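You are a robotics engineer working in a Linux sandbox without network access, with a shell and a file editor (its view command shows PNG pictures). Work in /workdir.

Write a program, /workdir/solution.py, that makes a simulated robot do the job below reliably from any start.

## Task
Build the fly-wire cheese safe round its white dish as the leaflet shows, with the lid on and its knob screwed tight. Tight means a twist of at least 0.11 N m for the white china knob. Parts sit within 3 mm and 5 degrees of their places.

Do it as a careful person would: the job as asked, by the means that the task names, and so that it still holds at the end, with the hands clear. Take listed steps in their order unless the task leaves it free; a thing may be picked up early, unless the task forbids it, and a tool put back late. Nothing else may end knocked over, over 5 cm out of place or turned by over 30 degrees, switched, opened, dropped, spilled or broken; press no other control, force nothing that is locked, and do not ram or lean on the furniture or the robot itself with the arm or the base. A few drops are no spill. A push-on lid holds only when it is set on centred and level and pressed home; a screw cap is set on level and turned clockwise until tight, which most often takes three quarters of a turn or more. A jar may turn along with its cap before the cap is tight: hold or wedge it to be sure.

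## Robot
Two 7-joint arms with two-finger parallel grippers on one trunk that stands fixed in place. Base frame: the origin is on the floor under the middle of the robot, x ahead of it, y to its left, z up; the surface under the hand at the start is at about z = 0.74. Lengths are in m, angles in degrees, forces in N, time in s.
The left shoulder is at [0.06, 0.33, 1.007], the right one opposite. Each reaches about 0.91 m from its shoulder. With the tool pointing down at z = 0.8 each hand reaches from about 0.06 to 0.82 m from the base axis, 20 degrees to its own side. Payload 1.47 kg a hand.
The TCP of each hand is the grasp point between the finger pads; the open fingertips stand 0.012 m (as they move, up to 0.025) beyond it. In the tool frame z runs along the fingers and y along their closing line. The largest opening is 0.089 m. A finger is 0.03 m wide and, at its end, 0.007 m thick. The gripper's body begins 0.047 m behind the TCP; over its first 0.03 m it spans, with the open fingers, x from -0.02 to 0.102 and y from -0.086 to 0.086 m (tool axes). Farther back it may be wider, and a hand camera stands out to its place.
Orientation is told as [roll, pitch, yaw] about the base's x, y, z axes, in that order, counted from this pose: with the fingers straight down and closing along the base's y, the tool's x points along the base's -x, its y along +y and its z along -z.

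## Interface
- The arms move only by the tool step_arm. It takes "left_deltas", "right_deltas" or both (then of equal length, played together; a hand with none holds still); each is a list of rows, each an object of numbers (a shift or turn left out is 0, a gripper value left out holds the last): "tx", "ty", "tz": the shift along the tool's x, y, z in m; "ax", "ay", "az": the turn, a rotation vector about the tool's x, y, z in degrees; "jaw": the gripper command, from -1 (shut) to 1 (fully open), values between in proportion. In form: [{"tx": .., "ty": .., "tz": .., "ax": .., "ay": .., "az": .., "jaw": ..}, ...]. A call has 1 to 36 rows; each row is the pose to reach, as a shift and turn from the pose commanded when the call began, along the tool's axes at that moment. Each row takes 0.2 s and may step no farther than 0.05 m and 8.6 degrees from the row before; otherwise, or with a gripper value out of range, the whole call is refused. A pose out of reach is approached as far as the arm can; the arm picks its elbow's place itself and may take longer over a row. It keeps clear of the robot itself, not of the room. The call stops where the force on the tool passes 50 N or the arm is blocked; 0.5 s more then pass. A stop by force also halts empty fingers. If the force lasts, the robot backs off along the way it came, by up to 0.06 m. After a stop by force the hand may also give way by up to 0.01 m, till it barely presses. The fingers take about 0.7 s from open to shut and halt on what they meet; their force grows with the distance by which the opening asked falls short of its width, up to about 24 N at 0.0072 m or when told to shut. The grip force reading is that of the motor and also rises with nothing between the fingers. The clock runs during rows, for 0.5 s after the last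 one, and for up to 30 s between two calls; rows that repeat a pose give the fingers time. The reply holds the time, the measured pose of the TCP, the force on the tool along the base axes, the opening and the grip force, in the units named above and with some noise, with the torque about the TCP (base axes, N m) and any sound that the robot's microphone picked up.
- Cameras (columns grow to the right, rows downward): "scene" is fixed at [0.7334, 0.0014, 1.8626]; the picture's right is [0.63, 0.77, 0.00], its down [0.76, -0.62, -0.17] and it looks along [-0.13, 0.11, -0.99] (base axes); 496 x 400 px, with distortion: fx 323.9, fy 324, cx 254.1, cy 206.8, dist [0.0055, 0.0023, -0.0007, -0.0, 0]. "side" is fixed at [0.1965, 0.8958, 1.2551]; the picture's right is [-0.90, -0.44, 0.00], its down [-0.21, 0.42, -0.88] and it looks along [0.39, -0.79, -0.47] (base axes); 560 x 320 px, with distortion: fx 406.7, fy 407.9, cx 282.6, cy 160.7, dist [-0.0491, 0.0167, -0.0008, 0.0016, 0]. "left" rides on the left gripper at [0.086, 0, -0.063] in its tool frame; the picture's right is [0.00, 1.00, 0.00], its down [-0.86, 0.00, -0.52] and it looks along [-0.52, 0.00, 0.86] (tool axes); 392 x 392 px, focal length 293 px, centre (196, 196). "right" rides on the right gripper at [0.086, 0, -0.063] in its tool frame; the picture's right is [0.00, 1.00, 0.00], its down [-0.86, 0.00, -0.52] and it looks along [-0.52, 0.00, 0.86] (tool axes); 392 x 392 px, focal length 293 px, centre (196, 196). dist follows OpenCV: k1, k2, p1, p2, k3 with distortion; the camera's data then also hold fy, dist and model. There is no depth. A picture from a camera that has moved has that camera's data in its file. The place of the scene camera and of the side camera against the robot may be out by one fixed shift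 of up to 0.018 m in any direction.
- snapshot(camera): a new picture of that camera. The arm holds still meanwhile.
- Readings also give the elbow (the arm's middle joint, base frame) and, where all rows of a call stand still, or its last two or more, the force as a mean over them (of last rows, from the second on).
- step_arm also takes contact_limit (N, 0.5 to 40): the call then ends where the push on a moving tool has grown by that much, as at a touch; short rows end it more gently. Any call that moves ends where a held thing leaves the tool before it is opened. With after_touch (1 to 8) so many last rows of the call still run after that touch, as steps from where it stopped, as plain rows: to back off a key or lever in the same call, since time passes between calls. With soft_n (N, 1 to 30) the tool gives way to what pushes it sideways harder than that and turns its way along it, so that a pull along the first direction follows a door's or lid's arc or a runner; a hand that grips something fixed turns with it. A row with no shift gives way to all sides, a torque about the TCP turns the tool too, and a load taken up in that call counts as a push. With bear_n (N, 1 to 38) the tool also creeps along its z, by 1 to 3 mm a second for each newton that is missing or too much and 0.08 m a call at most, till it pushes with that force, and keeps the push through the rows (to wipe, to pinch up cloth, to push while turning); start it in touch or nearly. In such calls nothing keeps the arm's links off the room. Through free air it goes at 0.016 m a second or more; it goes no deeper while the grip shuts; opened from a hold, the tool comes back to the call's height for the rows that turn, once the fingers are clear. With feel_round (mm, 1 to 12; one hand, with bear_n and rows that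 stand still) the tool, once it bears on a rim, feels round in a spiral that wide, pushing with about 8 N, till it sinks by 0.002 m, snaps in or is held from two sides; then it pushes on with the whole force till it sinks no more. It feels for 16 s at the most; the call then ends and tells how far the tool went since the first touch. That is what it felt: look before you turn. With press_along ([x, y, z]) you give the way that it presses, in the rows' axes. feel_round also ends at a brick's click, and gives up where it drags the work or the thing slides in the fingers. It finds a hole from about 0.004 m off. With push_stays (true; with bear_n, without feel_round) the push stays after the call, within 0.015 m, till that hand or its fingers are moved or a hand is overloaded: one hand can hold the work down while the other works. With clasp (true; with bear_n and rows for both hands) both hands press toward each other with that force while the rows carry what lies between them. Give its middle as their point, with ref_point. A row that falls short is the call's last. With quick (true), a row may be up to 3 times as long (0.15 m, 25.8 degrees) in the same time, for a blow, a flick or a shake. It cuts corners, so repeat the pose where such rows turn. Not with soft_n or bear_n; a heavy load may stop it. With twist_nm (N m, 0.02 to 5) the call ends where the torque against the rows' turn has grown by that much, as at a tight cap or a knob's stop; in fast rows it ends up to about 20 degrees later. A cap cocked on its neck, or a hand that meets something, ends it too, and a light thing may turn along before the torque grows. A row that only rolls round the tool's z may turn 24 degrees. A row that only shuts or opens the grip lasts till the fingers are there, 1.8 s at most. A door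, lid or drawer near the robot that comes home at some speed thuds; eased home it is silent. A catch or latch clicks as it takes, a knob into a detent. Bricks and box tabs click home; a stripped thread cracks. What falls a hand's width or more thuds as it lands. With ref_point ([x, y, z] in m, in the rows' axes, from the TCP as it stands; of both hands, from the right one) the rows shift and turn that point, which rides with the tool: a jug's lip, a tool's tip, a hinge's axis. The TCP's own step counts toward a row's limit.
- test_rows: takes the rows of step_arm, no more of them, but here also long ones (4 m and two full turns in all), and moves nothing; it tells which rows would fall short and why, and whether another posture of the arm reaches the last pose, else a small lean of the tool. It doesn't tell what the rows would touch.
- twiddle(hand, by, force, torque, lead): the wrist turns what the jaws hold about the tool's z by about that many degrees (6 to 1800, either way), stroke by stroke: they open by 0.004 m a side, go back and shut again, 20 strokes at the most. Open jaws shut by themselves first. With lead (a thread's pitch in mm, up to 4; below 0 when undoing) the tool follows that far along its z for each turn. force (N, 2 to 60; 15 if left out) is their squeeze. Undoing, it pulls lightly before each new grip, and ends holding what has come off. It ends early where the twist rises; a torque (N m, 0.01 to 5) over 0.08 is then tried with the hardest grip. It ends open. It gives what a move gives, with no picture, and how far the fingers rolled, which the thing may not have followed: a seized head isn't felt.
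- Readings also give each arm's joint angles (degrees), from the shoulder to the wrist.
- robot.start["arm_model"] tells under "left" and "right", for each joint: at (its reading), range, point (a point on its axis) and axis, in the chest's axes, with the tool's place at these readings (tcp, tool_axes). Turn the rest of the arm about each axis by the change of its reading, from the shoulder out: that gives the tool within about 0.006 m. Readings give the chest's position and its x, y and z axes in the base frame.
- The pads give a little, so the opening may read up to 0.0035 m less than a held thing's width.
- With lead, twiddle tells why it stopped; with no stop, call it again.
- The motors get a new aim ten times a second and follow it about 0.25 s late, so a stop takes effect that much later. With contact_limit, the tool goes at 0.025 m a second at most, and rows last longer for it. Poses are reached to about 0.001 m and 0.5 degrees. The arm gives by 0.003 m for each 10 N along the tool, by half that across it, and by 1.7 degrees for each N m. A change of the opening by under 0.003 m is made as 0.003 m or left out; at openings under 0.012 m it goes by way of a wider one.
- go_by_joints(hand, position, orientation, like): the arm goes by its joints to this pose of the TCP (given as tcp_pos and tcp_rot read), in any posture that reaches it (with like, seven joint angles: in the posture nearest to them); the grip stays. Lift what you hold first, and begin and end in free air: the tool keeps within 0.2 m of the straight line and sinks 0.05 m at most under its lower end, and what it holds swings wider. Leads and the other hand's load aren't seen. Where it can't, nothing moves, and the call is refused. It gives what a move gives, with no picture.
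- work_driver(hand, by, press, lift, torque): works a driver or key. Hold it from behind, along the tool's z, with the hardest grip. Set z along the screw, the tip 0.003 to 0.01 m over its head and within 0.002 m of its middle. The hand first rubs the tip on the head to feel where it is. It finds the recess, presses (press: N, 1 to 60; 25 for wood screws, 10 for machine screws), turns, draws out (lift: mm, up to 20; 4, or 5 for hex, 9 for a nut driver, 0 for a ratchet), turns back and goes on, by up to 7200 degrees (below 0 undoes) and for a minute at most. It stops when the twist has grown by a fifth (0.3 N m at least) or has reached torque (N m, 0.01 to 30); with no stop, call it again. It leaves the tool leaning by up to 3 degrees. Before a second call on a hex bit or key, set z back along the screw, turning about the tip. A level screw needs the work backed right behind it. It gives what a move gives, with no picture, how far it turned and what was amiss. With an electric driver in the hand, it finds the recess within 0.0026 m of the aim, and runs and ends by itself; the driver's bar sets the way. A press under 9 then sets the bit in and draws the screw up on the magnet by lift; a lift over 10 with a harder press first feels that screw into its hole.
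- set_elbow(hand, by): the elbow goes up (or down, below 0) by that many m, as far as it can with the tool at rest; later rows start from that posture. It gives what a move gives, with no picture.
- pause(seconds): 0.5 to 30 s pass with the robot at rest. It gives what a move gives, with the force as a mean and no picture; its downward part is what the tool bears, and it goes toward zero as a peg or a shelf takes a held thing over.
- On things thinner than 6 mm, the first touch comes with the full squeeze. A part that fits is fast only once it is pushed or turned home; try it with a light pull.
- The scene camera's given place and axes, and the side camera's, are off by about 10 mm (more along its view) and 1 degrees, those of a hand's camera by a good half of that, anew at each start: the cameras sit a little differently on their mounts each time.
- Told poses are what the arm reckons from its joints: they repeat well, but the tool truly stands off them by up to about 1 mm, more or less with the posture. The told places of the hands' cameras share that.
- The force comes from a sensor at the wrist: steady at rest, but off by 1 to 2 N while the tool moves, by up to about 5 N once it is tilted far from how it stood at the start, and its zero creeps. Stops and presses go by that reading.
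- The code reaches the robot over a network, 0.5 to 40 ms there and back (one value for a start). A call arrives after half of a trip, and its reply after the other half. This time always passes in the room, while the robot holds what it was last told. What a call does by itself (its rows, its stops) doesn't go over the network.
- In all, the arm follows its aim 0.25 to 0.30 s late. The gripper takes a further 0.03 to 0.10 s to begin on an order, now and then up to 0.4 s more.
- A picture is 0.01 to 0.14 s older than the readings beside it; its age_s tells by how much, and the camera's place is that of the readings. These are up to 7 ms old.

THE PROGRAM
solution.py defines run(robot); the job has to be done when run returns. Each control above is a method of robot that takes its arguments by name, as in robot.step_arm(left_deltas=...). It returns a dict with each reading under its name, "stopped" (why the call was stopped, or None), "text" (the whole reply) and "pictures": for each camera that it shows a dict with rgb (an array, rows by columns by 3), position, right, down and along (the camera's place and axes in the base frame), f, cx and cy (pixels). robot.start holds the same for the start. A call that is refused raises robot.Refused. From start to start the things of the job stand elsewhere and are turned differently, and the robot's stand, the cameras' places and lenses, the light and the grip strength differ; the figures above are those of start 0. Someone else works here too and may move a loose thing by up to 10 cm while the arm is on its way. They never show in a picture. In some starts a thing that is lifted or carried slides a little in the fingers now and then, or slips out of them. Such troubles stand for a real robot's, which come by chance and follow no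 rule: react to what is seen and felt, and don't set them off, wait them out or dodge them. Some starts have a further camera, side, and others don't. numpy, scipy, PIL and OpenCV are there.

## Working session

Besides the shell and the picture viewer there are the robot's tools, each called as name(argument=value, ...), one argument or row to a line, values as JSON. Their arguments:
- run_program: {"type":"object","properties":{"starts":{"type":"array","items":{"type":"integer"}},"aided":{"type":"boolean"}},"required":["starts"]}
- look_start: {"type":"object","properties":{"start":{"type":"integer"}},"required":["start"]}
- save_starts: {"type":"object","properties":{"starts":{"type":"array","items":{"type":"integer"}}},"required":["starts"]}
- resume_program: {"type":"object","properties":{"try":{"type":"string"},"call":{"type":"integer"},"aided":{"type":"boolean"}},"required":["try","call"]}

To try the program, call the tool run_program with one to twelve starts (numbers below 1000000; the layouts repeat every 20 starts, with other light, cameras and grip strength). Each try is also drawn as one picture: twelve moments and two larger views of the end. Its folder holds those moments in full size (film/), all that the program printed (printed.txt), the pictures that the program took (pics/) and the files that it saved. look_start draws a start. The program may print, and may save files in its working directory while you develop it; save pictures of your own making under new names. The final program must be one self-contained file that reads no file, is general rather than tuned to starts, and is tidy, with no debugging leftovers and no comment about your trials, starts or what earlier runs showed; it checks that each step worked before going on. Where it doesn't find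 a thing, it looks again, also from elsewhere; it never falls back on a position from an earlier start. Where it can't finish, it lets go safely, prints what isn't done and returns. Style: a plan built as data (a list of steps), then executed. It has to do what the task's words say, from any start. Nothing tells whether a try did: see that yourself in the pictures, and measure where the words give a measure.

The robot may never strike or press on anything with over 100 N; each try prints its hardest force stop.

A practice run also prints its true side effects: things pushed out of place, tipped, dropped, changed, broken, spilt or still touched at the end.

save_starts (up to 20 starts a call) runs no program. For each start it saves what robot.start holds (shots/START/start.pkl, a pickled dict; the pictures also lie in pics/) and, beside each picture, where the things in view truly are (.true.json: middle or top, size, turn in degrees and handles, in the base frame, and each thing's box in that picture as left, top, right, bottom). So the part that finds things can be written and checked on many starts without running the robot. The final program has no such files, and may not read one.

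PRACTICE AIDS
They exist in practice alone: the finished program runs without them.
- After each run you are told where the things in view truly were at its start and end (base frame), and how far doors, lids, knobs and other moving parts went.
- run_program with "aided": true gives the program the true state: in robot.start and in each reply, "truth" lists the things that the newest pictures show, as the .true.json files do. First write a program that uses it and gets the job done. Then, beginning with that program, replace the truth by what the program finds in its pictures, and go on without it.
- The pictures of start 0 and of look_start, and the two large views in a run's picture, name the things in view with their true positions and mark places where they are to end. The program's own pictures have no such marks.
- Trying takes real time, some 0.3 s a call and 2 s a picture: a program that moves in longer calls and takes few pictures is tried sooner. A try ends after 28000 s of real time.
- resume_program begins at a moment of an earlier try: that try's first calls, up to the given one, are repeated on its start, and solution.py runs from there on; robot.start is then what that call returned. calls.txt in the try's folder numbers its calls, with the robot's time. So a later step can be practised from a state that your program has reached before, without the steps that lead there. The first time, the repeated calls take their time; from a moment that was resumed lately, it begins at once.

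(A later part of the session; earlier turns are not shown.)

resume_program(
  try="076_start172",
  call=81,
  aided=true,
)

```text
start 172: the program ran to its end; ended at 134 s after 1 calls; force stops 0; side effects: cs dish is still touched; picture: runs/077_start172/film.png
truly, at the start (base frame, m): oak safe base middle [0.685, -0.132, 0.751], turned 85.0 degrees; grooved corner post middle [0.44, 0.211, 0.811], turned -70.0 degrees; fly-wire panel middle [0.627, 0.115, 0.798], turned -71.0 degrees; grooved corner post middle [0.458, 0.161, 0.811], turned 20.0 degrees; fly-wire panel middle [0.671, 0.129, 0.798], turned -71.0 degrees; grooved corner post middle [0.477, 0.11, 0.811], turned -70.0 degrees; fly-wire panel middle [0.714, 0.144, 0.798], turned -71.0 degrees; grooved corner post middle [0.495, 0.059, 0.811], turned -160.0 degrees; fly-wire panel middle [0.758, 0.159, 0.798], turned -71.0 degrees; white cheese dish middle [0.675, 0.324, 0.754], turned 175.0 degrees; square top frame middle [0.476, -0.182, 0.747], turned 177.0 degrees; green safe lid middle [0.743, -0.439, 0.759], turned 165.0 degrees; white china knob middle [0.608, -0.406, 0.754], turned 61.0 degrees; post rack middle [0.467, 0.135, 0.751], turned -70.0 degrees; panel rack middle [0.692, 0.137, 0.75], turned -71.0 degrees
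truly, at the end (base frame, m): oak safe base middle [0.525, -0.114, 0.751], turned 85.0 degrees; grooved corner post middle [0.44, 0.211, 0.811], turned -70.0 degrees; fly-wire panel middle [0.627, 0.115, 0.798], turned -71.0 degrees; grooved corner post middle [0.458, 0.161, 0.811], turned 20.0 degrees; fly-wire panel middle [0.671, 0.129, 0.798], turned -71.0 degrees; grooved corner post middle [0.477, 0.11, 0.811], turned -70.0 degrees; fly-wire panel middle [0.714, 0.144, 0.798], turned -71.0 degrees; grooved corner post middle [0.495, 0.059, 0.811], turned -160.0 degrees; fly-wire panel middle [0.758, 0.159, 0.798], turned -71.0 degrees; white cheese dish middle [0.53, -0.113, 0.777], turned 171.0 degrees; square top frame middle [0.497, -0.317, 0.747], turned 177.0 degrees; green safe lid middle [0.743, -0.439, 0.759], turned 165.0 degrees; white china knob middle [0.608, -0.406, 0.754], turned 61.0 degrees; living room light switch middle [0.55, -0.637, 1.15], slid to -0.0 (shut 0.0, open 0.003); post rack middle [0.467, 0.135, 0.751], turned -70.0 degrees; panel rack middle [0.692, 0.137, 0.75], turned -71.0 degrees
truly, parts that move: living room light switch slides from 0 (shut) to 3 (open) mm: -0 at the start, -0 to -0 on the way, -0 at the end
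[549.1 -70.1 803.7 162.5 -33.5  -4.5] -23.300000000000008 165.5986405424677 F [ 0.1 -0.1  0. ] T [-2. -5.  2.] 0.0072 stopped in row 3 (left hand): the force on the tool changed by as much as was asked; the commanded pose now lies on the row's line, as far along as the tool got
{'name': 'oak safe base', 'centre': [0.525, -0.114, 0.751], 'size': [0.18, 0.18, 0.022], 'yaw': 85.0, 'tilt': 0, 'foot_top_z': [0.74, 0.762]}
{'name': 'white cheese dish', 'centre': [0.53, -0.113, 0.777], 'size': [0.094, 0.092, 0.029], 'yaw': 171.0, 'tilt': 0, 'foot_top_z': [0.762, 0.791]}
```

```bash
cd /workdir && sed -n 104,175p src/10_shapes.py; grep -E " p1[3-7] " runs/065_start152/log.txt | grep -E "base|dish" | cut -c1-110 | awk 'NR<=60' | grep -v "@hand"
```

```text
        return np.concatenate(points), np.concatenate(ways)


BASE_TOP, RECESS_DEPTH, RECESS_RADIUS, PITCH = 0.022, 0.006, 0.0305, 0.072
POST_LENGTH, TENON, PEG = 0.105, 0.016, 0.01
PANEL_HALF, PANEL_HEIGHT, BEVEL = 0.0665, 0.1045, 0.00135
FRAME_TOP, PLUG, PLATE_TOP, BOSS_TOP, STUD_TOP = 0.014, 0.007, 0.015, 0.027, 0.039
DISH_RADIUS, DISH_TOP = 0.0472, 0.0282
CORNERS = [(-PITCH, -PITCH), (PITCH, -PITCH), (PITCH, PITCH), (-PITCH, PITCH)]
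RACK_ENTRY = 0.016
SLOTS = {"post": [pose(x, 0, 0.022) for x in (-0.081, -0.027, 0.027, 0.081)],
         "panel": [pose(0, y, 0.006) for y in (-0.069, -0.023, 0.023, 0.069)]}
# A part that has toppled is known by a shape of its own; this is its upright frame within that shape.
TOPPLED = {"post": pose(-POST_LENGTH / 2, 0, 0.01, pitch=90), "panel": pose(0, PANEL_HEIGHT / 2, 0.003, roll=90)}


def make_shapes():
    base = Shape("oak").prism(rectangle(0.09, 0.09), 0, BASE_TOP).block(0.09, 0.09, 0, BASE_TOP)
    base.prism(circle(RECESS_RADIUS, 32)[::-1], BASE_TOP - RECESS_DEPTH, BASE_TOP)
    frame = Shape("oak").prism(rectangle(0.085, 0.085), 0, FRAME_TOP).prism(rectangle(0.06, 0.06)[::-1], 0, FRAME_TOP)
    for x, y in CORNERS:
        base.spacing = 0.002
        base.prism(rectangle(0.0062, 0.0062, x, y)[::-1], 0, BASE_TOP)
        frame.prism(circle(0.0038, 8, x, y)[::-1], 0, FRAME_TOP)
    for side in (-0.0725, 0.0725):
        frame.block(0.085, 0.0125, 0, FRAME_TOP, y=side).block(0.0125, 0.085, 0, FRAME_TOP, x=side)

    half, groove, floor = 0.01, 0.0036, 0.005
    section = [(-half, -half), (half, -half), (half, -groove), (floor, -groove), (floor, groove), (half, groove),
               (half, half), (groove, half), (groove, floor), (-groove, floor), (-groove, half), (-half, half)]
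    post = Shape("oak", 0.0015, 0.0002).prism(section, 0, POST_LENGTH, "top foot")
    post.prism(rectangle(0.0058, 0.0058), -TENON, 0, "foot")
    post.spacing = 0.006
    post.prism(section, 0, POST_LENGTH, "sides").block(half, half, 0, POST_LENGTH)
    post.flank([(0.0035, POST_LENGTH + 0.001), (0.0035, POST_LENGTH + 0.007), (0.002, POST_LENGTH + PEG)])
    post.block(0.003, 0.003, POST_LENGTH, POST_LENGTH + PEG).block(0.0058, 0.0058, -TENON, 0)

    lying_post = Shape("oak", 0.003, 0.0002).prism(rectangle(POST_LENGTH / 2, half), 0, 2 * half, "top foot sides")
    lying_post.block(POST_LENGTH / 2, half, 0, 2 * half).spacing = 0.001
    for sign, length, width, brim in ((-1, TENON, 0.0058, 0.0058), (1, PEG, 0.003, 0)):
        x = sign * (POST_LENGTH + length) / 2
        lying_post.prism(rectangle(length / 2, width, x), half - width, half + brim)
        lying_post.block(length / 2, width, half - width, half + width, x)

    thick = 0.003
    panel = Shape("green", 0.004, 0.0008).block(PANEL_HALF, thick, 0, PANEL_HEIGHT)
    for y in (-thick, thick):
        for z, up in ((0, -1), (PANEL_HEIGHT, 1)):
            panel.edge((-PANEL_HALF, y, z), (PANEL_HALF, y, z), 2 * thick * up * UP, (0, 30 * y, 0))
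    panel.prism(rectangle(PANEL_HALF, thick), 0, PANEL_HEIGHT, "sides")
    for sign in (-1, 1):
        panel.spacing = 0.0005
        for x in (PANEL_HALF - BEVEL, 0.05475, 0.0534):
            panel.mark((sign * x, -thick, PANEL_HEIGHT), (sign * x, thick, PANEL_HEIGHT), (-sign * 0.025, 0, 0.1))
        x, z = sign * PANEL_HALF, PANEL_HEIGHT - BEVEL
        panel.spacing = 0.00015
        panel.mark((x, -thick, z), (x, thick, z), (sign * 0.1, 0, -0.25))
        panel.mark((x, -thick, BEVEL), (x, thick, BEVEL), (sign * 0.1, 0, 0))

    hx, hy, bar = PANEL_HALF, PANEL_HEIGHT / 2, 0.012
    lying_panel = Shape("green", 0.004, 0.0008, smooth=True).prism(rectangle(hx, hy), 0, 2 * thick, "top foot")
    lying_panel.prism(rectangle(hx - bar, hy - bar)[::-1], thick, 2 * thick, "top foot")
    for sign in (-1, 1):
        lying_panel.block(hx, bar / 2, 0, 2 * thick, y=sign * (hy - bar / 2))
        lying_panel.block(bar / 2, hy, 0, 2 * thick, x=sign * (hx - bar / 2))

    lid = Shape("green", 0.004, 0.0015, smooth=True).prism(rectangle(0.075, 0.075), PLUG, PLATE_TOP, "top foot")
    lid.flank([(0.012, PLATE_TOP + 0.001), (0.012, BOSS_TOP - 0.001)])
    lid.flank([(0.003, BOSS_TOP + 0.001), (0.003, STUD_TOP - 0.002)])
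    lid.block(0.075, 0.075, PLUG, PLATE_TOP).block(0.059, 0.059, 0, PLUG)
    lid.block(0.009, 0.009, PLATE_TOP, BOSS_TOP).block(0.002, 0.002, BOSS_TOP, STUD_TOP)

114   measure_in_hand dish True p13 [  -3.3   37.    55.  -163.4   26.4    5. ]
123    p14 base 0.97/69 [-0.1  0.3  0. ]
123   measure_in_hand dish True p14 [  -3.    36.9   54.6 -163.2   26.5    5.1]
123    p14 base/base 0.97/69 [0. 0.]
126   measure_in_hand dish True p15 [  -3.1   37.    54.6 -163.2   26.6    4.9]
126    p15 base/base 0.90/80 [ 0.1 -0. ]
126    p15 base/base 0.90/80 [ 0.1 -0. ]
134    p16 base 1.00/64 [-0.1 -0.2 -0. ]
134   measure_in_hand dish True p16 [  -3.3   36.8   55.  -163.    26.3    5. ]
134    p16 base/base 1.00/64 [-0.  0.]
137   measure_in_hand dish True p17 [  -3.1   37.    54.5 -163.2   26.6    4.8]
137    p17 base/base 0.90/77 [0.1 0.1]
137    p17 base/base 0.89/77 [0.1 0.1]
```

```bash
cd /workdir && cat dev/build.sh && dev/build.sh && cmp solution.py /tmp/solution_076.py && echo same && wc solution.py && diff -r src src_ctx14a && echo srcsame
```

```text
#!/bin/bash
# usage: build.sh [experiment file]
cd /workdir; python3 - "$@" <<'PY'
import glob,sys,re
parts=[open(f).read().strip('\n') for f in sorted(glob.glob('src/*.py'))]+[open(f).read().strip('\n') for f in sys.argv[1:]]
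open('solution.py','w').write('\n\n\n'.join(parts)+'\n')
PY
python3 -m py_compile solution.py && wc -l solution.py
1894 solution.py
same
 1894 11864 97723 solution.py
srcsame
```

run_program(
  starts=[162,163,164,165,166,167,168,169,182,183,184,185],
)

```text
start 162: the program ran to its end; ended at 677 s after 444 calls; force stops 0; side effects: none; picture: runs/078_start162/film.png
truly, at the start (base frame, m): oak safe base middle [0.533, -0.03, 0.751], turned -89.0 degrees; grooved corner post middle [0.392, 0.151, 0.811], turned -103.0 degrees; fly-wire panel middle [0.523, 0.198, 0.798], turned -83.0 degrees; grooved corner post middle [0.38, 0.099, 0.811], turned -13.0 degrees; fly-wire panel middle [0.568, 0.204, 0.798], turned -83.0 degrees; grooved corner post middle [0.367, 0.046, 0.811], turned -103.0 degrees; fly-wire panel middle [0.614, 0.209, 0.798], turned -83.0 degrees; grooved corner post middle [0.355, -0.006, 0.811], turned 167.0 degrees; fly-wire panel middle [0.66, 0.214, 0.798], turned -83.0 degrees; white cheese dish middle [0.46, 0.401, 0.754], turned 97.0 degrees; square top frame middle [0.467, -0.23, 0.747], turned -88.0 degrees; green safe lid middle [0.672, -0.344, 0.759], turned 173.0 degrees; white china knob middle [0.426, -0.435, 0.754], turned -61.0 degrees; post rack middle [0.374, 0.073, 0.751], turned -103.0 degrees; panel rack middle [0.591, 0.206, 0.75], turned -83.0 degrees
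truly, at the end (base frame, m): oak safe base middle [0.533, -0.03, 0.751], turned -89.0 degrees; grooved corner post middle [0.606, -0.101, 0.811], turned 91.0 degrees; fly-wire panel middle [0.605, -0.029, 0.814], turned -90.0 degrees; grooved corner post middle [0.605, 0.043, 0.811], turned -179.0 degrees; fly-wire panel middle [0.534, -0.102, 0.814], turned -180.0 degrees; grooved corner post middle [0.462, -0.102, 0.811], turned 1.0 degrees; fly-wire panel middle [0.533, 0.043, 0.814], turned -180.0 degrees; grooved corner post middle [0.461, 0.042, 0.811], turned -89.0 degrees; fly-wire panel middle [0.461, -0.03, 0.814], turned 90.0 degrees; white cheese dish middle [0.533, -0.03, 0.77], turned 6.0 degrees; square top frame middle [0.533, -0.03, 0.874], turned -90.0 degrees; green safe lid middle [0.533, -0.03, 0.892], turned 179.0 degrees; white china knob middle [0.533, -0.03, 0.916], turned -62.0 degrees; living room light switch middle [0.45, -0.587, 1.15], slid to -0.0 (shut 0.0, open 0.003)
truly, parts that move: living room light switch slides from 0 (shut) to 3 (open) mm: -0 at the start, -0 to -0 on the way, -0 at the end
put the dish into the recess: the dish is not where it was
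The cheese safe is built and its knob is tight.

start 163: the program ran to its end; ended at 681 s after 439 calls; force stops 0; side effects: none; picture: runs/078_start163/film.png
truly, at the start (base frame, m): oak safe base middle [0.499, -0.056, 0.751], turned -102.0 degrees; grooved corner post middle [0.448, 0.254, 0.811], turned -87.0 degrees; fly-wire panel middle [0.649, 0.222, 0.798], turned -114.0 degrees; grooved corner post middle [0.451, 0.2, 0.811], turned 3.0 degrees; fly-wire panel middle [0.691, 0.204, 0.798], turned -114.0 degrees; grooved corner post middle [0.454, 0.146, 0.811], turned -87.0 degrees; fly-wire panel middle [0.733, 0.185, 0.798], turned -114.0 degrees; grooved corner post middle [0.457, 0.092, 0.811], turned -177.0 degrees; fly-wire panel middle [0.775, 0.166, 0.798], turned -114.0 degrees; white cheese dish middle [0.502, 0.393, 0.754], turned -31.0 degrees; square top frame middle [0.52, -0.262, 0.747], turned -90.0 degrees; green safe lid middle [0.723, -0.242, 0.759], turned 163.0 degrees; white china knob middle [0.553, -0.441, 0.754], turned -10.0 degrees; post rack middle [0.452, 0.173, 0.751], turned -87.0 degrees; panel rack middle [0.712, 0.194, 0.75], turned -114.0 degrees
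truly, at the end (base frame, m): oak safe base middle [0.518, -0.056, 0.751], turned -87.0 degrees; grooved corner post middle [0.594, -0.124, 0.811], turned 93.0 degrees; fly-wire panel middle [0.59, -0.053, 0.814], turned 93.0 degrees; grooved corner post middle [0.586, 0.019, 0.811], turned -177.0 degrees; fly-wire panel middle [0.523, -0.128, 0.814], turned -177.0 degrees; grooved corner post middle [0.45, -0.133, 0.811], turned 3.0 degrees; fly-wire panel middle [0.515, 0.015, 0.814], turned 3.0 degrees; grooved corner post middle [0.442, 0.011, 0.811], turned -87.0 degrees; fly-wire panel middle [0.446, -0.06, 0.814], turned -87.0 degrees; white cheese dish middle [0.518, -0.057, 0.77], turned -118.0 degrees; square top frame middle [0.519, -0.057, 0.874], turned 93.0 degrees; green safe lid middle [0.519, -0.057, 0.893], turned 92.0 degrees; white china knob middle [0.519, -0.057, 0.916], turned -90.0 degrees; living room light switch middle [0.55, -0.587, 1.15], slid to -0.0 (shut 0.0, open 0.003)
truly, parts that move: living room light switch slides from 0 (shut) to 3 (open) mm: -0 at the start, -0 to -0 on the way, -0 at the end
The cheese safe is built and its knob is tight.

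start 164: the program ran to its end; ended at 786 s after 497 calls; force stops 0; side effects: none; picture: runs/078_start164/film.png
truly, at the start (base frame, m): oak safe base middle [0.402, -0.176, 0.751], turned -123.0 degrees; grooved corner post middle [0.355, 0.19, 0.811], turned -123.0 degrees; fly-wire panel middle [0.436, 0.044, 0.798], turned -88.0 degrees; grooved corner post middle [0.326, 0.144, 0.811], turned -33.0 degrees; fly-wire panel middle [0.482, 0.046, 0.798], turned -88.0 degrees; grooved corner post middle [0.297, 0.099, 0.811], turned -123.0 degrees; fly-wire panel middle [0.528, 0.047, 0.798], turned -88.0 degrees; grooved corner post middle [0.268, 0.053, 0.811], turned 147.0 degrees; fly-wire panel middle [0.574, 0.049, 0.798], turned -88.0 degrees; white cheese dish middle [0.61, 0.248, 0.754], turned -180.0 degrees; square top frame middle [0.343, -0.432, 0.747], turned -121.0 degrees; green safe lid middle [0.625, -0.458, 0.759], turned -91.0 degrees; white china knob middle [0.568, -0.229, 0.754], turned 96.0 degrees; panel rack middle [0.505, 0.047, 0.75], turned -88.0 degrees; post rack middle [0.312, 0.121, 0.751], turned -123.0 degrees; cheese safe leaflet middle [0.736, -0.122, 0.873], turned -96.0 degrees
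truly, at the end (base frame, m): oak safe base middle [0.402, -0.176, 0.751], turned -123.0 degrees; grooved corner post middle [0.502, -0.154, 0.812], turned 147.0 degrees; fly-wire panel middle [0.463, -0.215, 0.814], turned -123.0 degrees; grooved corner post middle [0.423, -0.275, 0.811], turned 57.0 degrees; fly-wire panel middle [0.363, -0.236, 0.814], turned 147.0 degrees; grooved corner post middle [0.302, -0.197, 0.812], turned -33.0 degrees; fly-wire panel middle [0.441, -0.116, 0.814], turned 147.0 degrees; grooved corner post middle [0.38, -0.076, 0.811], turned -123.0 degrees; fly-wire panel middle [0.341, -0.137, 0.814], turned -123.0 degrees; white cheese dish middle [0.402, -0.176, 0.77], turned 87.0 degrees; square top frame middle [0.402, -0.176, 0.874], turned -33.0 degrees; green safe lid middle [0.624, -0.467, 0.759], turned -90.0 degrees; white china knob middle [0.568, -0.229, 0.754], turned 96.0 degrees; living room light switch middle [0.35, -0.687, 1.15], slid to -0.0 (shut 0.0, open 0.003)
truly, parts that move: living room light switch slides from 0 (shut) to 3 (open) mm: -0 at the start, -0 to -0 on the way, -0 at the end
put the lid on: the base is not where it was
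put the lid on: the base is not where it was
put the lid on: the base is not where it was
put the lid on: the base is not where it was
put the lid on: the lid has slipped out of the fingers
Not done: put the lid on; set the knob on its stud; screw the knob tight; take the hands clear

start 165: the program ran to its end; ended at 718 s after 447 calls; force stops 0; side effects: none; picture: runs/078_start165/film.png
truly, at the start (base frame, m): oak safe base middle [0.509, -0.039, 0.751], turned 85.0 degrees; grooved corner post middle [0.487, 0.285, 0.811], turned -69.0 degrees; fly-wire panel middle [0.661, 0.207, 0.798], turned -102.0 degrees; grooved corner post middle [0.506, 0.235, 0.811], turned 21.0 degrees; fly-wire panel middle [0.706, 0.198, 0.798], turned -102.0 degrees; grooved corner post middle [0.526, 0.184, 0.811], turned -69.0 degrees; fly-wire panel middle [0.751, 0.188, 0.798], turned -102.0 degrees; grooved corner post middle [0.545, 0.134, 0.811], turned -159.0 degrees; fly-wire panel middle [0.796, 0.179, 0.798], turned -102.0 degrees; white cheese dish middle [0.725, 0.373, 0.754], turned -88.0 degrees; square top frame middle [0.58, -0.345, 0.747], turned -108.0 degrees; green safe lid middle [0.727, -0.104, 0.759], turned 4.0 degrees; white china knob middle [0.778, -0.313, 0.754], turned -104.0 degrees; post rack middle [0.516, 0.209, 0.751], turned -69.0 degrees; panel rack middle [0.729, 0.193, 0.75], turned -102.0 degrees
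truly, at the end (base frame, m): oak safe base middle [0.509, -0.039, 0.751], turned 85.0 degrees; grooved corner post middle [0.575, -0.116, 0.811], turned 86.0 degrees; fly-wire panel middle [0.581, -0.045, 0.814], turned 85.0 degrees; grooved corner post middle [0.587, 0.027, 0.811], turned 175.0 degrees; fly-wire panel middle [0.503, -0.11, 0.814], turned -5.0 degrees; grooved corner post middle [0.432, -0.104, 0.811], turned -5.0 degrees; fly-wire panel middle [0.516, 0.033, 0.814], turned -5.0 degrees; grooved corner post middle [0.444, 0.039, 0.811], turned -95.0 degrees; fly-wire panel middle [0.438, -0.032, 0.814], turned 85.0 degrees; white cheese dish middle [0.511, -0.039, 0.77], turned 180.0 degrees; square top frame middle [0.509, -0.039, 0.874], turned -95.0 degrees; green safe lid middle [0.509, -0.039, 0.892], turned 84.0 degrees; white china knob middle [0.509, -0.039, 0.916], turned -20.0 degrees; living room light switch middle [0.55, -0.587, 1.15], slid to -0.0 (shut 0.0, open 0.003)
truly, parts that move: living room light switch slides from 0 (shut) to 3 (open) mm: -0 at the start, -0 to -0 on the way, -0 at the end
The cheese safe is built and its knob is tight.

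start 166: the program ran to its end; ended at 693 s after 439 calls; force stops 0; side effects: none; picture: runs/078_start166/film.png
truly, at the start (base frame, m): oak safe base middle [0.572, -0.037, 0.751], turned -89.0 degrees; grooved corner post middle [0.46, 0.259, 0.811], turned -90.0 degrees; fly-wire panel middle [0.592, 0.153, 0.798], turned -58.0 degrees; grooved corner post middle [0.46, 0.205, 0.811], turned 0.0 degrees; fly-wire panel middle [0.632, 0.177, 0.798], turned -58.0 degrees; grooved corner post middle [0.46, 0.151, 0.811], turned -90.0 degrees; fly-wire panel middle [0.671, 0.201, 0.798], turned -58.0 degrees; grooved corner post middle [0.46, 0.097, 0.811], turned -180.0 degrees; fly-wire panel middle [0.71, 0.225, 0.798], turned -58.0 degrees; white cheese dish middle [0.478, 0.383, 0.754], turned -115.0 degrees; square top frame middle [0.503, -0.477, 0.747], turned -174.0 degrees; green safe lid middle [0.487, -0.268, 0.759], turned -62.0 degrees; white china knob middle [0.694, -0.433, 0.754], turned 119.0 degrees; post rack middle [0.46, 0.178, 0.751], turned -90.0 degrees; panel rack middle [0.651, 0.189, 0.75], turned -58.0 degrees
truly, at the end (base frame, m): oak safe base middle [0.572, -0.037, 0.751], turned -89.0 degrees; grooved corner post middle [0.645, -0.108, 0.811], turned 91.0 degrees; fly-wire panel middle [0.644, -0.036, 0.814], turned -90.0 degrees; grooved corner post middle [0.643, 0.036, 0.811], turned -179.0 degrees; fly-wire panel middle [0.572, -0.109, 0.814], turned 1.0 degrees; grooved corner post middle [0.501, -0.11, 0.811], turned 1.0 degrees; fly-wire panel middle [0.571, 0.035, 0.814], turned 1.0 degrees; grooved corner post middle [0.499, 0.034, 0.811], turned -89.0 degrees; fly-wire panel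 middle [0.499, -0.038, 0.814], turned -89.0 degrees; white cheese dish middle [0.572, -0.038, 0.77], turned 132.0 degrees; square top frame middle [0.572, -0.037, 0.874], turned -180.0 degrees; green safe lid middle [0.572, -0.037, 0.892], turned -90.0 degrees; white china knob middle [0.572, -0.037, 0.916], turned 123.0 degrees; living room light switch middle [0.5, -0.587, 1.15], slid to -0.0 (shut 0.0, open 0.003)
truly, parts that move: living room light switch slides from 0 (shut) to 3 (open) mm: -0 at the start, -0 to -0 on the way, -0 at the end
put the dish into the recess: the dish was not gripped
The cheese safe is built and its knob is tight.

start 167: the program ran to its end; ended at 727 s after 463 calls; force stops 0; side effects: none; picture: runs/078_start167/film.png
truly, at the start (base frame, m): oak safe base middle [0.682, -0.052, 0.751], turned -92.0 degrees; grooved corner post middle [0.503, 0.18, 0.811], turned -96.0 degrees; fly-wire panel middle [0.583, 0.174, 0.798], turned -96.0 degrees; grooved corner post middle [0.497, 0.126, 0.811], turned -6.0 degrees; fly-wire panel middle [0.629, 0.169, 0.798], turned -96.0 degrees; grooved corner post middle [0.492, 0.072, 0.811], turned -96.0 degrees; fly-wire panel middle [0.675, 0.164, 0.798], turned -96.0 degrees; grooved corner post middle [0.486, 0.019, 0.811], turned 174.0 degrees; fly-wire panel middle [0.721, 0.159, 0.798], turned -96.0 degrees; white cheese dish middle [0.768, 0.368, 0.754], turned -4.0 degrees; square top frame middle [0.533, -0.421, 0.747], turned 72.0 degrees; green safe lid middle [0.778, -0.285, 0.759], turned -115.0 degrees; white china knob middle [0.693, -0.466, 0.754], turned -178.0 degrees; post rack middle [0.494, 0.099, 0.751], turned -96.0 degrees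; panel rack middle [0.652, 0.167, 0.75], turned -96.0 degrees
truly, at the end (base frame, m): oak safe base middle [0.63, -0.029, 0.751], turned -93.0 degrees; grooved corner post middle [0.699, -0.104, 0.811], turned 87.0 degrees; fly-wire panel middle [0.702, -0.032, 0.814], turned -93.0 degrees; grooved corner post middle [0.705, 0.04, 0.811], turned 178.0 degrees; fly-wire panel middle [0.627, -0.101, 0.814], turned -3.0 degrees; grooved corner post middle [0.555, -0.097, 0.811], turned -3.0 degrees; fly-wire panel middle [0.634, 0.043, 0.814], turned -3.0 degrees; grooved corner post middle [0.561, 0.047, 0.811], turned -92.0 degrees; fly-wire panel middle [0.558, -0.025, 0.814], turned 87.0 degrees; white cheese dish middle [0.629, -0.03, 0.77], turned -6.0 degrees; square top frame middle [0.63, -0.029, 0.874], turned -93.0 degrees; green safe lid middle [0.63, -0.029, 0.892], turned -94.0 degrees; white china knob middle [0.63, -0.029, 0.916], turned -92.0 degrees; living room light switch middle [0.55, -0.587, 1.15], slid to -0.0 (shut 0.0, open 0.003)
truly, parts that move: living room light switch slides from 0 (shut) to 3 (open) mm: -0 at the start, -0 to -0 on the way, -0 at the end
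set the base within reach: the base is not where it was
The cheese safe is built and its knob is tight.

start 168: the program ran to its end; ended at 707 s after 458 calls; force stops 0; side effects: none; picture: runs/078_start168/film.png
truly, at the start (base frame, m): oak safe base middle [0.496, -0.124, 0.751], turned 12.0 degrees; grooved corner post middle [0.517, 0.172, 0.811], turned -118.0 degrees; fly-wire panel middle [0.644, 0.097, 0.798], turned -57.0 degrees; grooved corner post middle [0.491, 0.125, 0.811], turned -28.0 degrees; fly-wire panel middle [0.683, 0.122, 0.798], turned -57.0 degrees; grooved corner post middle [0.466, 0.077, 0.811], turned -118.0 degrees; fly-wire panel middle [0.722, 0.147, 0.798], turned -57.0 degrees; grooved corner post middle [0.441, 0.029, 0.811], turned 152.0 degrees; fly-wire panel middle [0.76, 0.171, 0.798], turned -57.0 degrees; white cheese dish middle [0.595, 0.329, 0.754], turned 173.0 degrees; square top frame middle [0.568, -0.421, 0.747], turned -95.0 degrees; green safe lid middle [0.712, -0.222, 0.759], turned -14.0 degrees; white china knob middle [0.851, -0.31, 0.754], turned -85.0 degrees; post rack middle [0.479, 0.101, 0.751], turned -118.0 degrees; panel rack middle [0.702, 0.134, 0.75], turned -57.0 degrees
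truly, at the end (base frame, m): oak safe base middle [0.515, -0.121, 0.751], turned -3.0 degrees; grooved corner post middle [0.439, -0.189, 0.811], turned -3.0 degrees; fly-wire panel middle [0.587, -0.125, 0.814], turned -93.0 degrees; grooved corner post middle [0.583, -0.197, 0.811], turned 87.0 degrees; fly-wire panel middle [0.51, -0.193, 0.814], turned -3.0 degrees; grooved corner post middle [0.591, -0.053, 0.811], turned 177.0 degrees; fly-wire panel middle [0.519, -0.049, 0.814], turned 177.0 degrees; grooved corner post middle [0.447, -0.045, 0.811], turned -93.0 degrees; fly-wire panel middle [0.443, -0.117, 0.814], turned 87.0 degrees; white cheese dish middle [0.515, -0.122, 0.77], turned 109.0 degrees; square top frame middle [0.515, -0.121, 0.874], turned -93.0 degrees; green safe lid middle [0.515, -0.121, 0.892], turned -4.0 degrees; white china knob middle [0.515, -0.121, 0.916], turned 5.0 degrees; living room light switch middle [0.55, -0.637, 1.15], slid to -0.0 (shut 0.0, open 0.003)
truly, parts that move: living room light switch slides from 0 (shut) to 3 (open) mm: -0 at the start, -0 to -0 on the way, -0 at the end
The cheese safe is built and its knob is tight.

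start 169: the program ran to its end; ended at 671 s after 424 calls; force stops 0; side effects: none; picture: runs/078_start169/film.png
truly, at the start (base frame, m): oak safe base middle [0.673, -0.086, 0.751], turned -84.0 degrees; grooved corner post middle [0.472, 0.229, 0.811], turned -89.0 degrees; fly-wire panel middle [0.61, 0.147, 0.798], turned -96.0 degrees; grooved corner post middle [0.473, 0.175, 0.811], turned 1.0 degrees; fly-wire panel middle [0.655, 0.142, 0.798], turned -96.0 degrees; grooved corner post middle [0.474, 0.121, 0.811], turned -89.0 degrees; fly-wire panel middle [0.701, 0.137, 0.798], turned -96.0 degrees; grooved corner post middle [0.474, 0.067, 0.811], turned -179.0 degrees; fly-wire panel middle [0.747, 0.132, 0.798], turned -96.0 degrees; white cheese dish middle [0.73, 0.331, 0.754], turned -12.0 degrees; square top frame middle [0.54, -0.296, 0.747], turned -94.0 degrees; green safe lid middle [0.737, -0.313, 0.759], turned -95.0 degrees; white china knob middle [0.712, -0.44, 0.754], turned 32.0 degrees; post rack middle [0.473, 0.148, 0.751], turned -89.0 degrees; panel rack middle [0.678, 0.139, 0.75], turned -96.0 degrees
truly, at the end (base frame, m): oak safe base middle [0.553, -0.065, 0.751], turned -84.0 degrees; grooved corner post middle [0.632, -0.129, 0.811], turned 96.0 degrees; fly-wire panel middle [0.561, -0.136, 0.814], turned -174.0 degrees; grooved corner post middle [0.489, -0.144, 0.811], turned 6.0 degrees; fly-wire panel middle [0.625, -0.057, 0.814], turned 96.0 degrees; grooved corner post middle [0.617, 0.015, 0.811], turned -174.0 degrees; fly-wire panel middle [0.481, -0.072, 0.814], turned -84.0 degrees; grooved corner post middle [0.473, -0.001, 0.811], turned -84.0 degrees; fly-wire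 panel middle [0.546, 0.007, 0.814], turned 6.0 degrees; white cheese dish middle [0.553, -0.064, 0.77], turned -66.0 degrees; square top frame middle [0.553, -0.065, 0.874], turned 96.0 degrees; green safe lid middle [0.553, -0.065, 0.892], turned -175.0 degrees; white china knob middle [0.553, -0.065, 0.916], turned -49.0 degrees
The cheese safe is built and its knob is tight.

start 182: the program ran to its end; ended at 656 s after 419 calls; force stops 0; side effects: none; picture: runs/078_start182/film.png
truly, at the start (base frame, m): oak safe base middle [0.533, -0.03, 0.751], turned -89.0 degrees; grooved corner post middle [0.392, 0.151, 0.811], turned -103.0 degrees; fly-wire panel middle [0.523, 0.198, 0.798], turned -83.0 degrees; grooved corner post middle [0.38, 0.099, 0.811], turned -13.0 degrees; fly-wire panel middle [0.568, 0.204, 0.798], turned -83.0 degrees; grooved corner post middle [0.367, 0.046, 0.811], turned -103.0 degrees; fly-wire panel middle [0.614, 0.209, 0.798], turned -83.0 degrees; grooved corner post middle [0.355, -0.006, 0.811], turned 167.0 degrees; fly-wire panel middle [0.66, 0.214, 0.798], turned -83.0 degrees; white cheese dish middle [0.46, 0.401, 0.754], turned 97.0 degrees; square top frame middle [0.467, -0.23, 0.747], turned -88.0 degrees; green safe lid middle [0.672, -0.344, 0.759], turned 173.0 degrees; white china knob middle [0.426, -0.435, 0.754], turned -61.0 degrees; post rack middle [0.374, 0.073, 0.751], turned -103.0 degrees; panel rack middle [0.591, 0.206, 0.75], turned -83.0 degrees; living room light switch middle [0.45, -0.587, 1.15], slid to -0.0 (shut 0.0, open 0.003)
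truly, at the end (base frame, m): oak safe base middle [0.533, -0.03, 0.751], turned -89.0 degrees; grooved corner post middle [0.606, -0.101, 0.811], turned 91.0 degrees; fly-wire panel middle [0.606, -0.029, 0.814], turned -90.0 degrees; grooved corner post middle [0.605, 0.043, 0.811], turned -179.0 degrees; fly-wire panel middle [0.534, -0.102, 0.814], turned 0.0 degrees; grooved corner post middle [0.462, -0.103, 0.811], turned 1.0 degrees; fly-wire panel middle [0.533, 0.042, 0.814], turned -180.0 degrees; grooved corner post middle [0.461, 0.041, 0.811], turned -89.0 degrees; fly-wire panel middle [0.461, -0.03, 0.814], turned 90.0 degrees; white cheese dish middle [0.534, -0.029, 0.77], turned -171.0 degrees; square top frame middle [0.533, -0.03, 0.874], turned -90.0 degrees; green safe lid middle [0.533, -0.03, 0.892], turned 179.0 degrees; white china knob middle [0.533, -0.03, 0.916], turned -59.0 degrees; living room light switch middle [0.45, -0.587, 1.15], slid to -0.0 (shut 0.0, open 0.003)
truly, parts that move: living room light switch slides from 0 (shut) to 3 (open) mm: -0 at the start, -0 to -0 on the way, -0 at the end
The cheese safe is built and its knob is tight.

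start 183: the program ran to its end; ended at 675 s after 439 calls; force stops 0; side effects: none; picture: runs/078_start183/film.png
truly, at the start (base frame, m): oak safe base middle [0.499, -0.056, 0.751], turned -102.0 degrees; grooved corner post middle [0.448, 0.254, 0.811], turned -87.0 degrees; fly-wire panel middle [0.649, 0.222, 0.798], turned -114.0 degrees; grooved corner post middle [0.451, 0.2, 0.811], turned 3.0 degrees; fly-wire panel middle [0.691, 0.204, 0.798], turned -114.0 degrees; grooved corner post middle [0.454, 0.146, 0.811], turned -87.0 degrees; fly-wire panel middle [0.733, 0.185, 0.798], turned -114.0 degrees; grooved corner post middle [0.457, 0.092, 0.811], turned -177.0 degrees; fly-wire panel middle [0.775, 0.166, 0.798], turned -114.0 degrees; white cheese dish middle [0.502, 0.393, 0.754], turned -31.0 degrees; square top frame middle [0.52, -0.262, 0.747], turned -90.0 degrees; green safe lid middle [0.723, -0.242, 0.759], turned 163.0 degrees; white china knob middle [0.553, -0.441, 0.754], turned -10.0 degrees; post rack middle [0.452, 0.173, 0.751], turned -87.0 degrees; panel rack middle [0.712, 0.194, 0.75], turned -114.0 degrees
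truly, at the end (base frame, m): oak safe base middle [0.519, -0.056, 0.751], turned -87.0 degrees; grooved corner post middle [0.594, -0.124, 0.811], turned 93.0 degrees; fly-wire panel middle [0.591, -0.053, 0.814], turned 92.0 degrees; grooved corner post middle [0.588, 0.02, 0.811], turned -177.0 degrees; fly-wire panel middle [0.522, -0.128, 0.814], turned -178.0 degrees; grooved corner post middle [0.45, -0.131, 0.811], turned 3.0 degrees; fly-wire panel middle [0.516, 0.016, 0.814], turned 2.0 degrees; grooved corner post middle [0.444, 0.013, 0.811], turned -87.0 degrees; fly-wire panel middle [0.447, -0.059, 0.814], turned -88.0 degrees; white cheese dish middle [0.519, -0.057, 0.77], turned -89.0 degrees; square top frame middle [0.519, -0.056, 0.874], turned -88.0 degrees; green safe lid middle [0.519, -0.056, 0.892], turned -179.0 degrees; white china knob middle [0.519, -0.056, 0.916], turned -8.0 degrees; living room light switch middle [0.55, -0.587, 1.15], slid to -0.0 (shut 0.0, open 0.003)
truly, parts that move: living room light switch slides from 0 (shut) to 3 (open) mm: -0 at the start, -0 to -0 on the way, -0 at the end
The cheese safe is built and its knob is tight.

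start 184: the program ran to its end; ended at 704 s after 445 calls; force stops 0; side effects: none; picture: runs/078_start184/film.png
truly, at the start (base frame, m): oak safe base middle [0.402, -0.175, 0.751], turned -123.0 degrees; grooved corner post middle [0.355, 0.19, 0.811], turned -123.0 degrees; fly-wire panel middle [0.436, 0.045, 0.798], turned -88.0 degrees; grooved corner post middle [0.326, 0.144, 0.811], turned -33.0 degrees; fly-wire panel middle [0.482, 0.046, 0.798], turned -88.0 degrees; grooved corner post middle [0.297, 0.099, 0.811], turned -123.0 degrees; fly-wire panel middle [0.528, 0.048, 0.798], turned -88.0 degrees; grooved corner post middle [0.268, 0.053, 0.811], turned 147.0 degrees; fly-wire panel middle [0.574, 0.049, 0.798], turned -88.0 degrees; white cheese dish middle [0.61, 0.248, 0.754], turned -180.0 degrees; square top frame middle [0.343, -0.432, 0.747], turned -120.0 degrees; green safe lid middle [0.625, -0.457, 0.759], turned -91.0 degrees; white china knob middle [0.568, -0.229, 0.754], turned 96.0 degrees; post rack middle [0.312, 0.122, 0.751], turned -123.0 degrees; panel rack middle [0.505, 0.047, 0.75], turned -88.0 degrees; cheese safe leaflet middle [0.736, -0.122, 0.873], turned -96.0 degrees
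truly, at the end (base frame, m): oak safe base middle [0.402, -0.176, 0.751], turned -123.0 degrees; grooved corner post middle [0.502, -0.155, 0.811], turned 147.0 degrees; fly-wire panel middle [0.462, -0.215, 0.814], turned -123.0 degrees; grooved corner post middle [0.423, -0.275, 0.811], turned 57.0 degrees; fly-wire panel middle [0.362, -0.236, 0.814], turned 147.0 degrees; grooved corner post middle [0.302, -0.196, 0.811], turned -33.0 degrees; fly-wire panel middle [0.442, -0.115, 0.814], turned 147.0 degrees; grooved corner post middle [0.381, -0.076, 0.811], turned -123.0 degrees; fly-wire panel middle [0.342, -0.136, 0.814], turned -123.0 degrees; white cheese dish middle [0.401, -0.176, 0.77], turned 55.0 degrees; square top frame middle [0.402, -0.175, 0.874], turned -34.0 degrees; green safe lid middle [0.402, -0.175, 0.892], turned 56.0 degrees; white china knob middle [0.402, -0.175, 0.916], turned -28.0 degrees; living room light switch middle [0.35, -0.687, 1.15], slid to -0.0 (shut 0.0, open 0.003)
truly, parts that move: living room light switch slides from 0 (shut) to 3 (open) mm: -0 at the start, -0 to -0 on the way, -0 at the end
put the dish into the recess: the dish is not where it was
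The cheese safe is built and its knob is tight.

start 185: the program ran to its end; ended at 728 s after 453 calls; force stops 0; side effects: none; picture: runs/078_start185/film.png
truly, at the start (base frame, m): oak safe base middle [0.509, -0.039, 0.751], turned 85.0 degrees; grooved corner post middle [0.487, 0.285, 0.811], turned -69.0 degrees; fly-wire panel middle [0.661, 0.208, 0.798], turned -102.0 degrees; grooved corner post middle [0.506, 0.235, 0.811], turned 21.0 degrees; fly-wire panel middle [0.706, 0.198, 0.798], turned -102.0 degrees; grooved corner post middle [0.526, 0.184, 0.811], turned -69.0 degrees; fly-wire panel middle [0.751, 0.189, 0.798], turned -102.0 degrees; grooved corner post middle [0.545, 0.134, 0.811], turned -159.0 degrees; fly-wire panel middle [0.796, 0.179, 0.798], turned -102.0 degrees; white cheese dish middle [0.725, 0.373, 0.754], turned -88.0 degrees; square top frame middle [0.58, -0.345, 0.747], turned -108.0 degrees; green safe lid middle [0.727, -0.103, 0.759], turned 4.0 degrees; white china knob middle [0.778, -0.313, 0.754], turned -104.0 degrees; post rack middle [0.516, 0.21, 0.751], turned -69.0 degrees; panel rack middle [0.729, 0.193, 0.75], turned -102.0 degrees
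truly, at the end (base frame, m): oak safe base middle [0.509, -0.038, 0.751], turned 85.0 degrees; grooved corner post middle [0.575, -0.116, 0.811], turned 86.0 degrees; fly-wire panel middle [0.581, -0.045, 0.814], turned 85.0 degrees; grooved corner post middle [0.587, 0.027, 0.811], turned 175.0 degrees; fly-wire panel middle [0.503, -0.11, 0.814], turned -5.0 degrees; grooved corner post middle [0.431, -0.104, 0.811], turned -5.0 degrees; fly-wire panel middle [0.516, 0.033, 0.814], turned -5.0 degrees; grooved corner post middle [0.444, 0.039, 0.811], turned -95.0 degrees; fly-wire panel middle [0.438, -0.032, 0.814], turned 85.0 degrees; white cheese dish middle [0.51, -0.038, 0.77], turned 179.0 degrees; square top frame middle [0.509, -0.038, 0.874], turned 175.0 degrees; green safe lid middle [0.509, -0.038, 0.892], turned -96.0 degrees; white china knob middle [0.509, -0.038, 0.916], turned 160.0 degrees; living room light switch middle [0.55, -0.587, 1.15], slid to -0.0 (shut 0.0, open 0.003)
truly, parts that move: living room light switch slides from 0 (shut) to 3 (open) mm: -0 at the start, -0 to -0 on the way, -0 at the end
The cheese safe is built and its knob is tight.
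```

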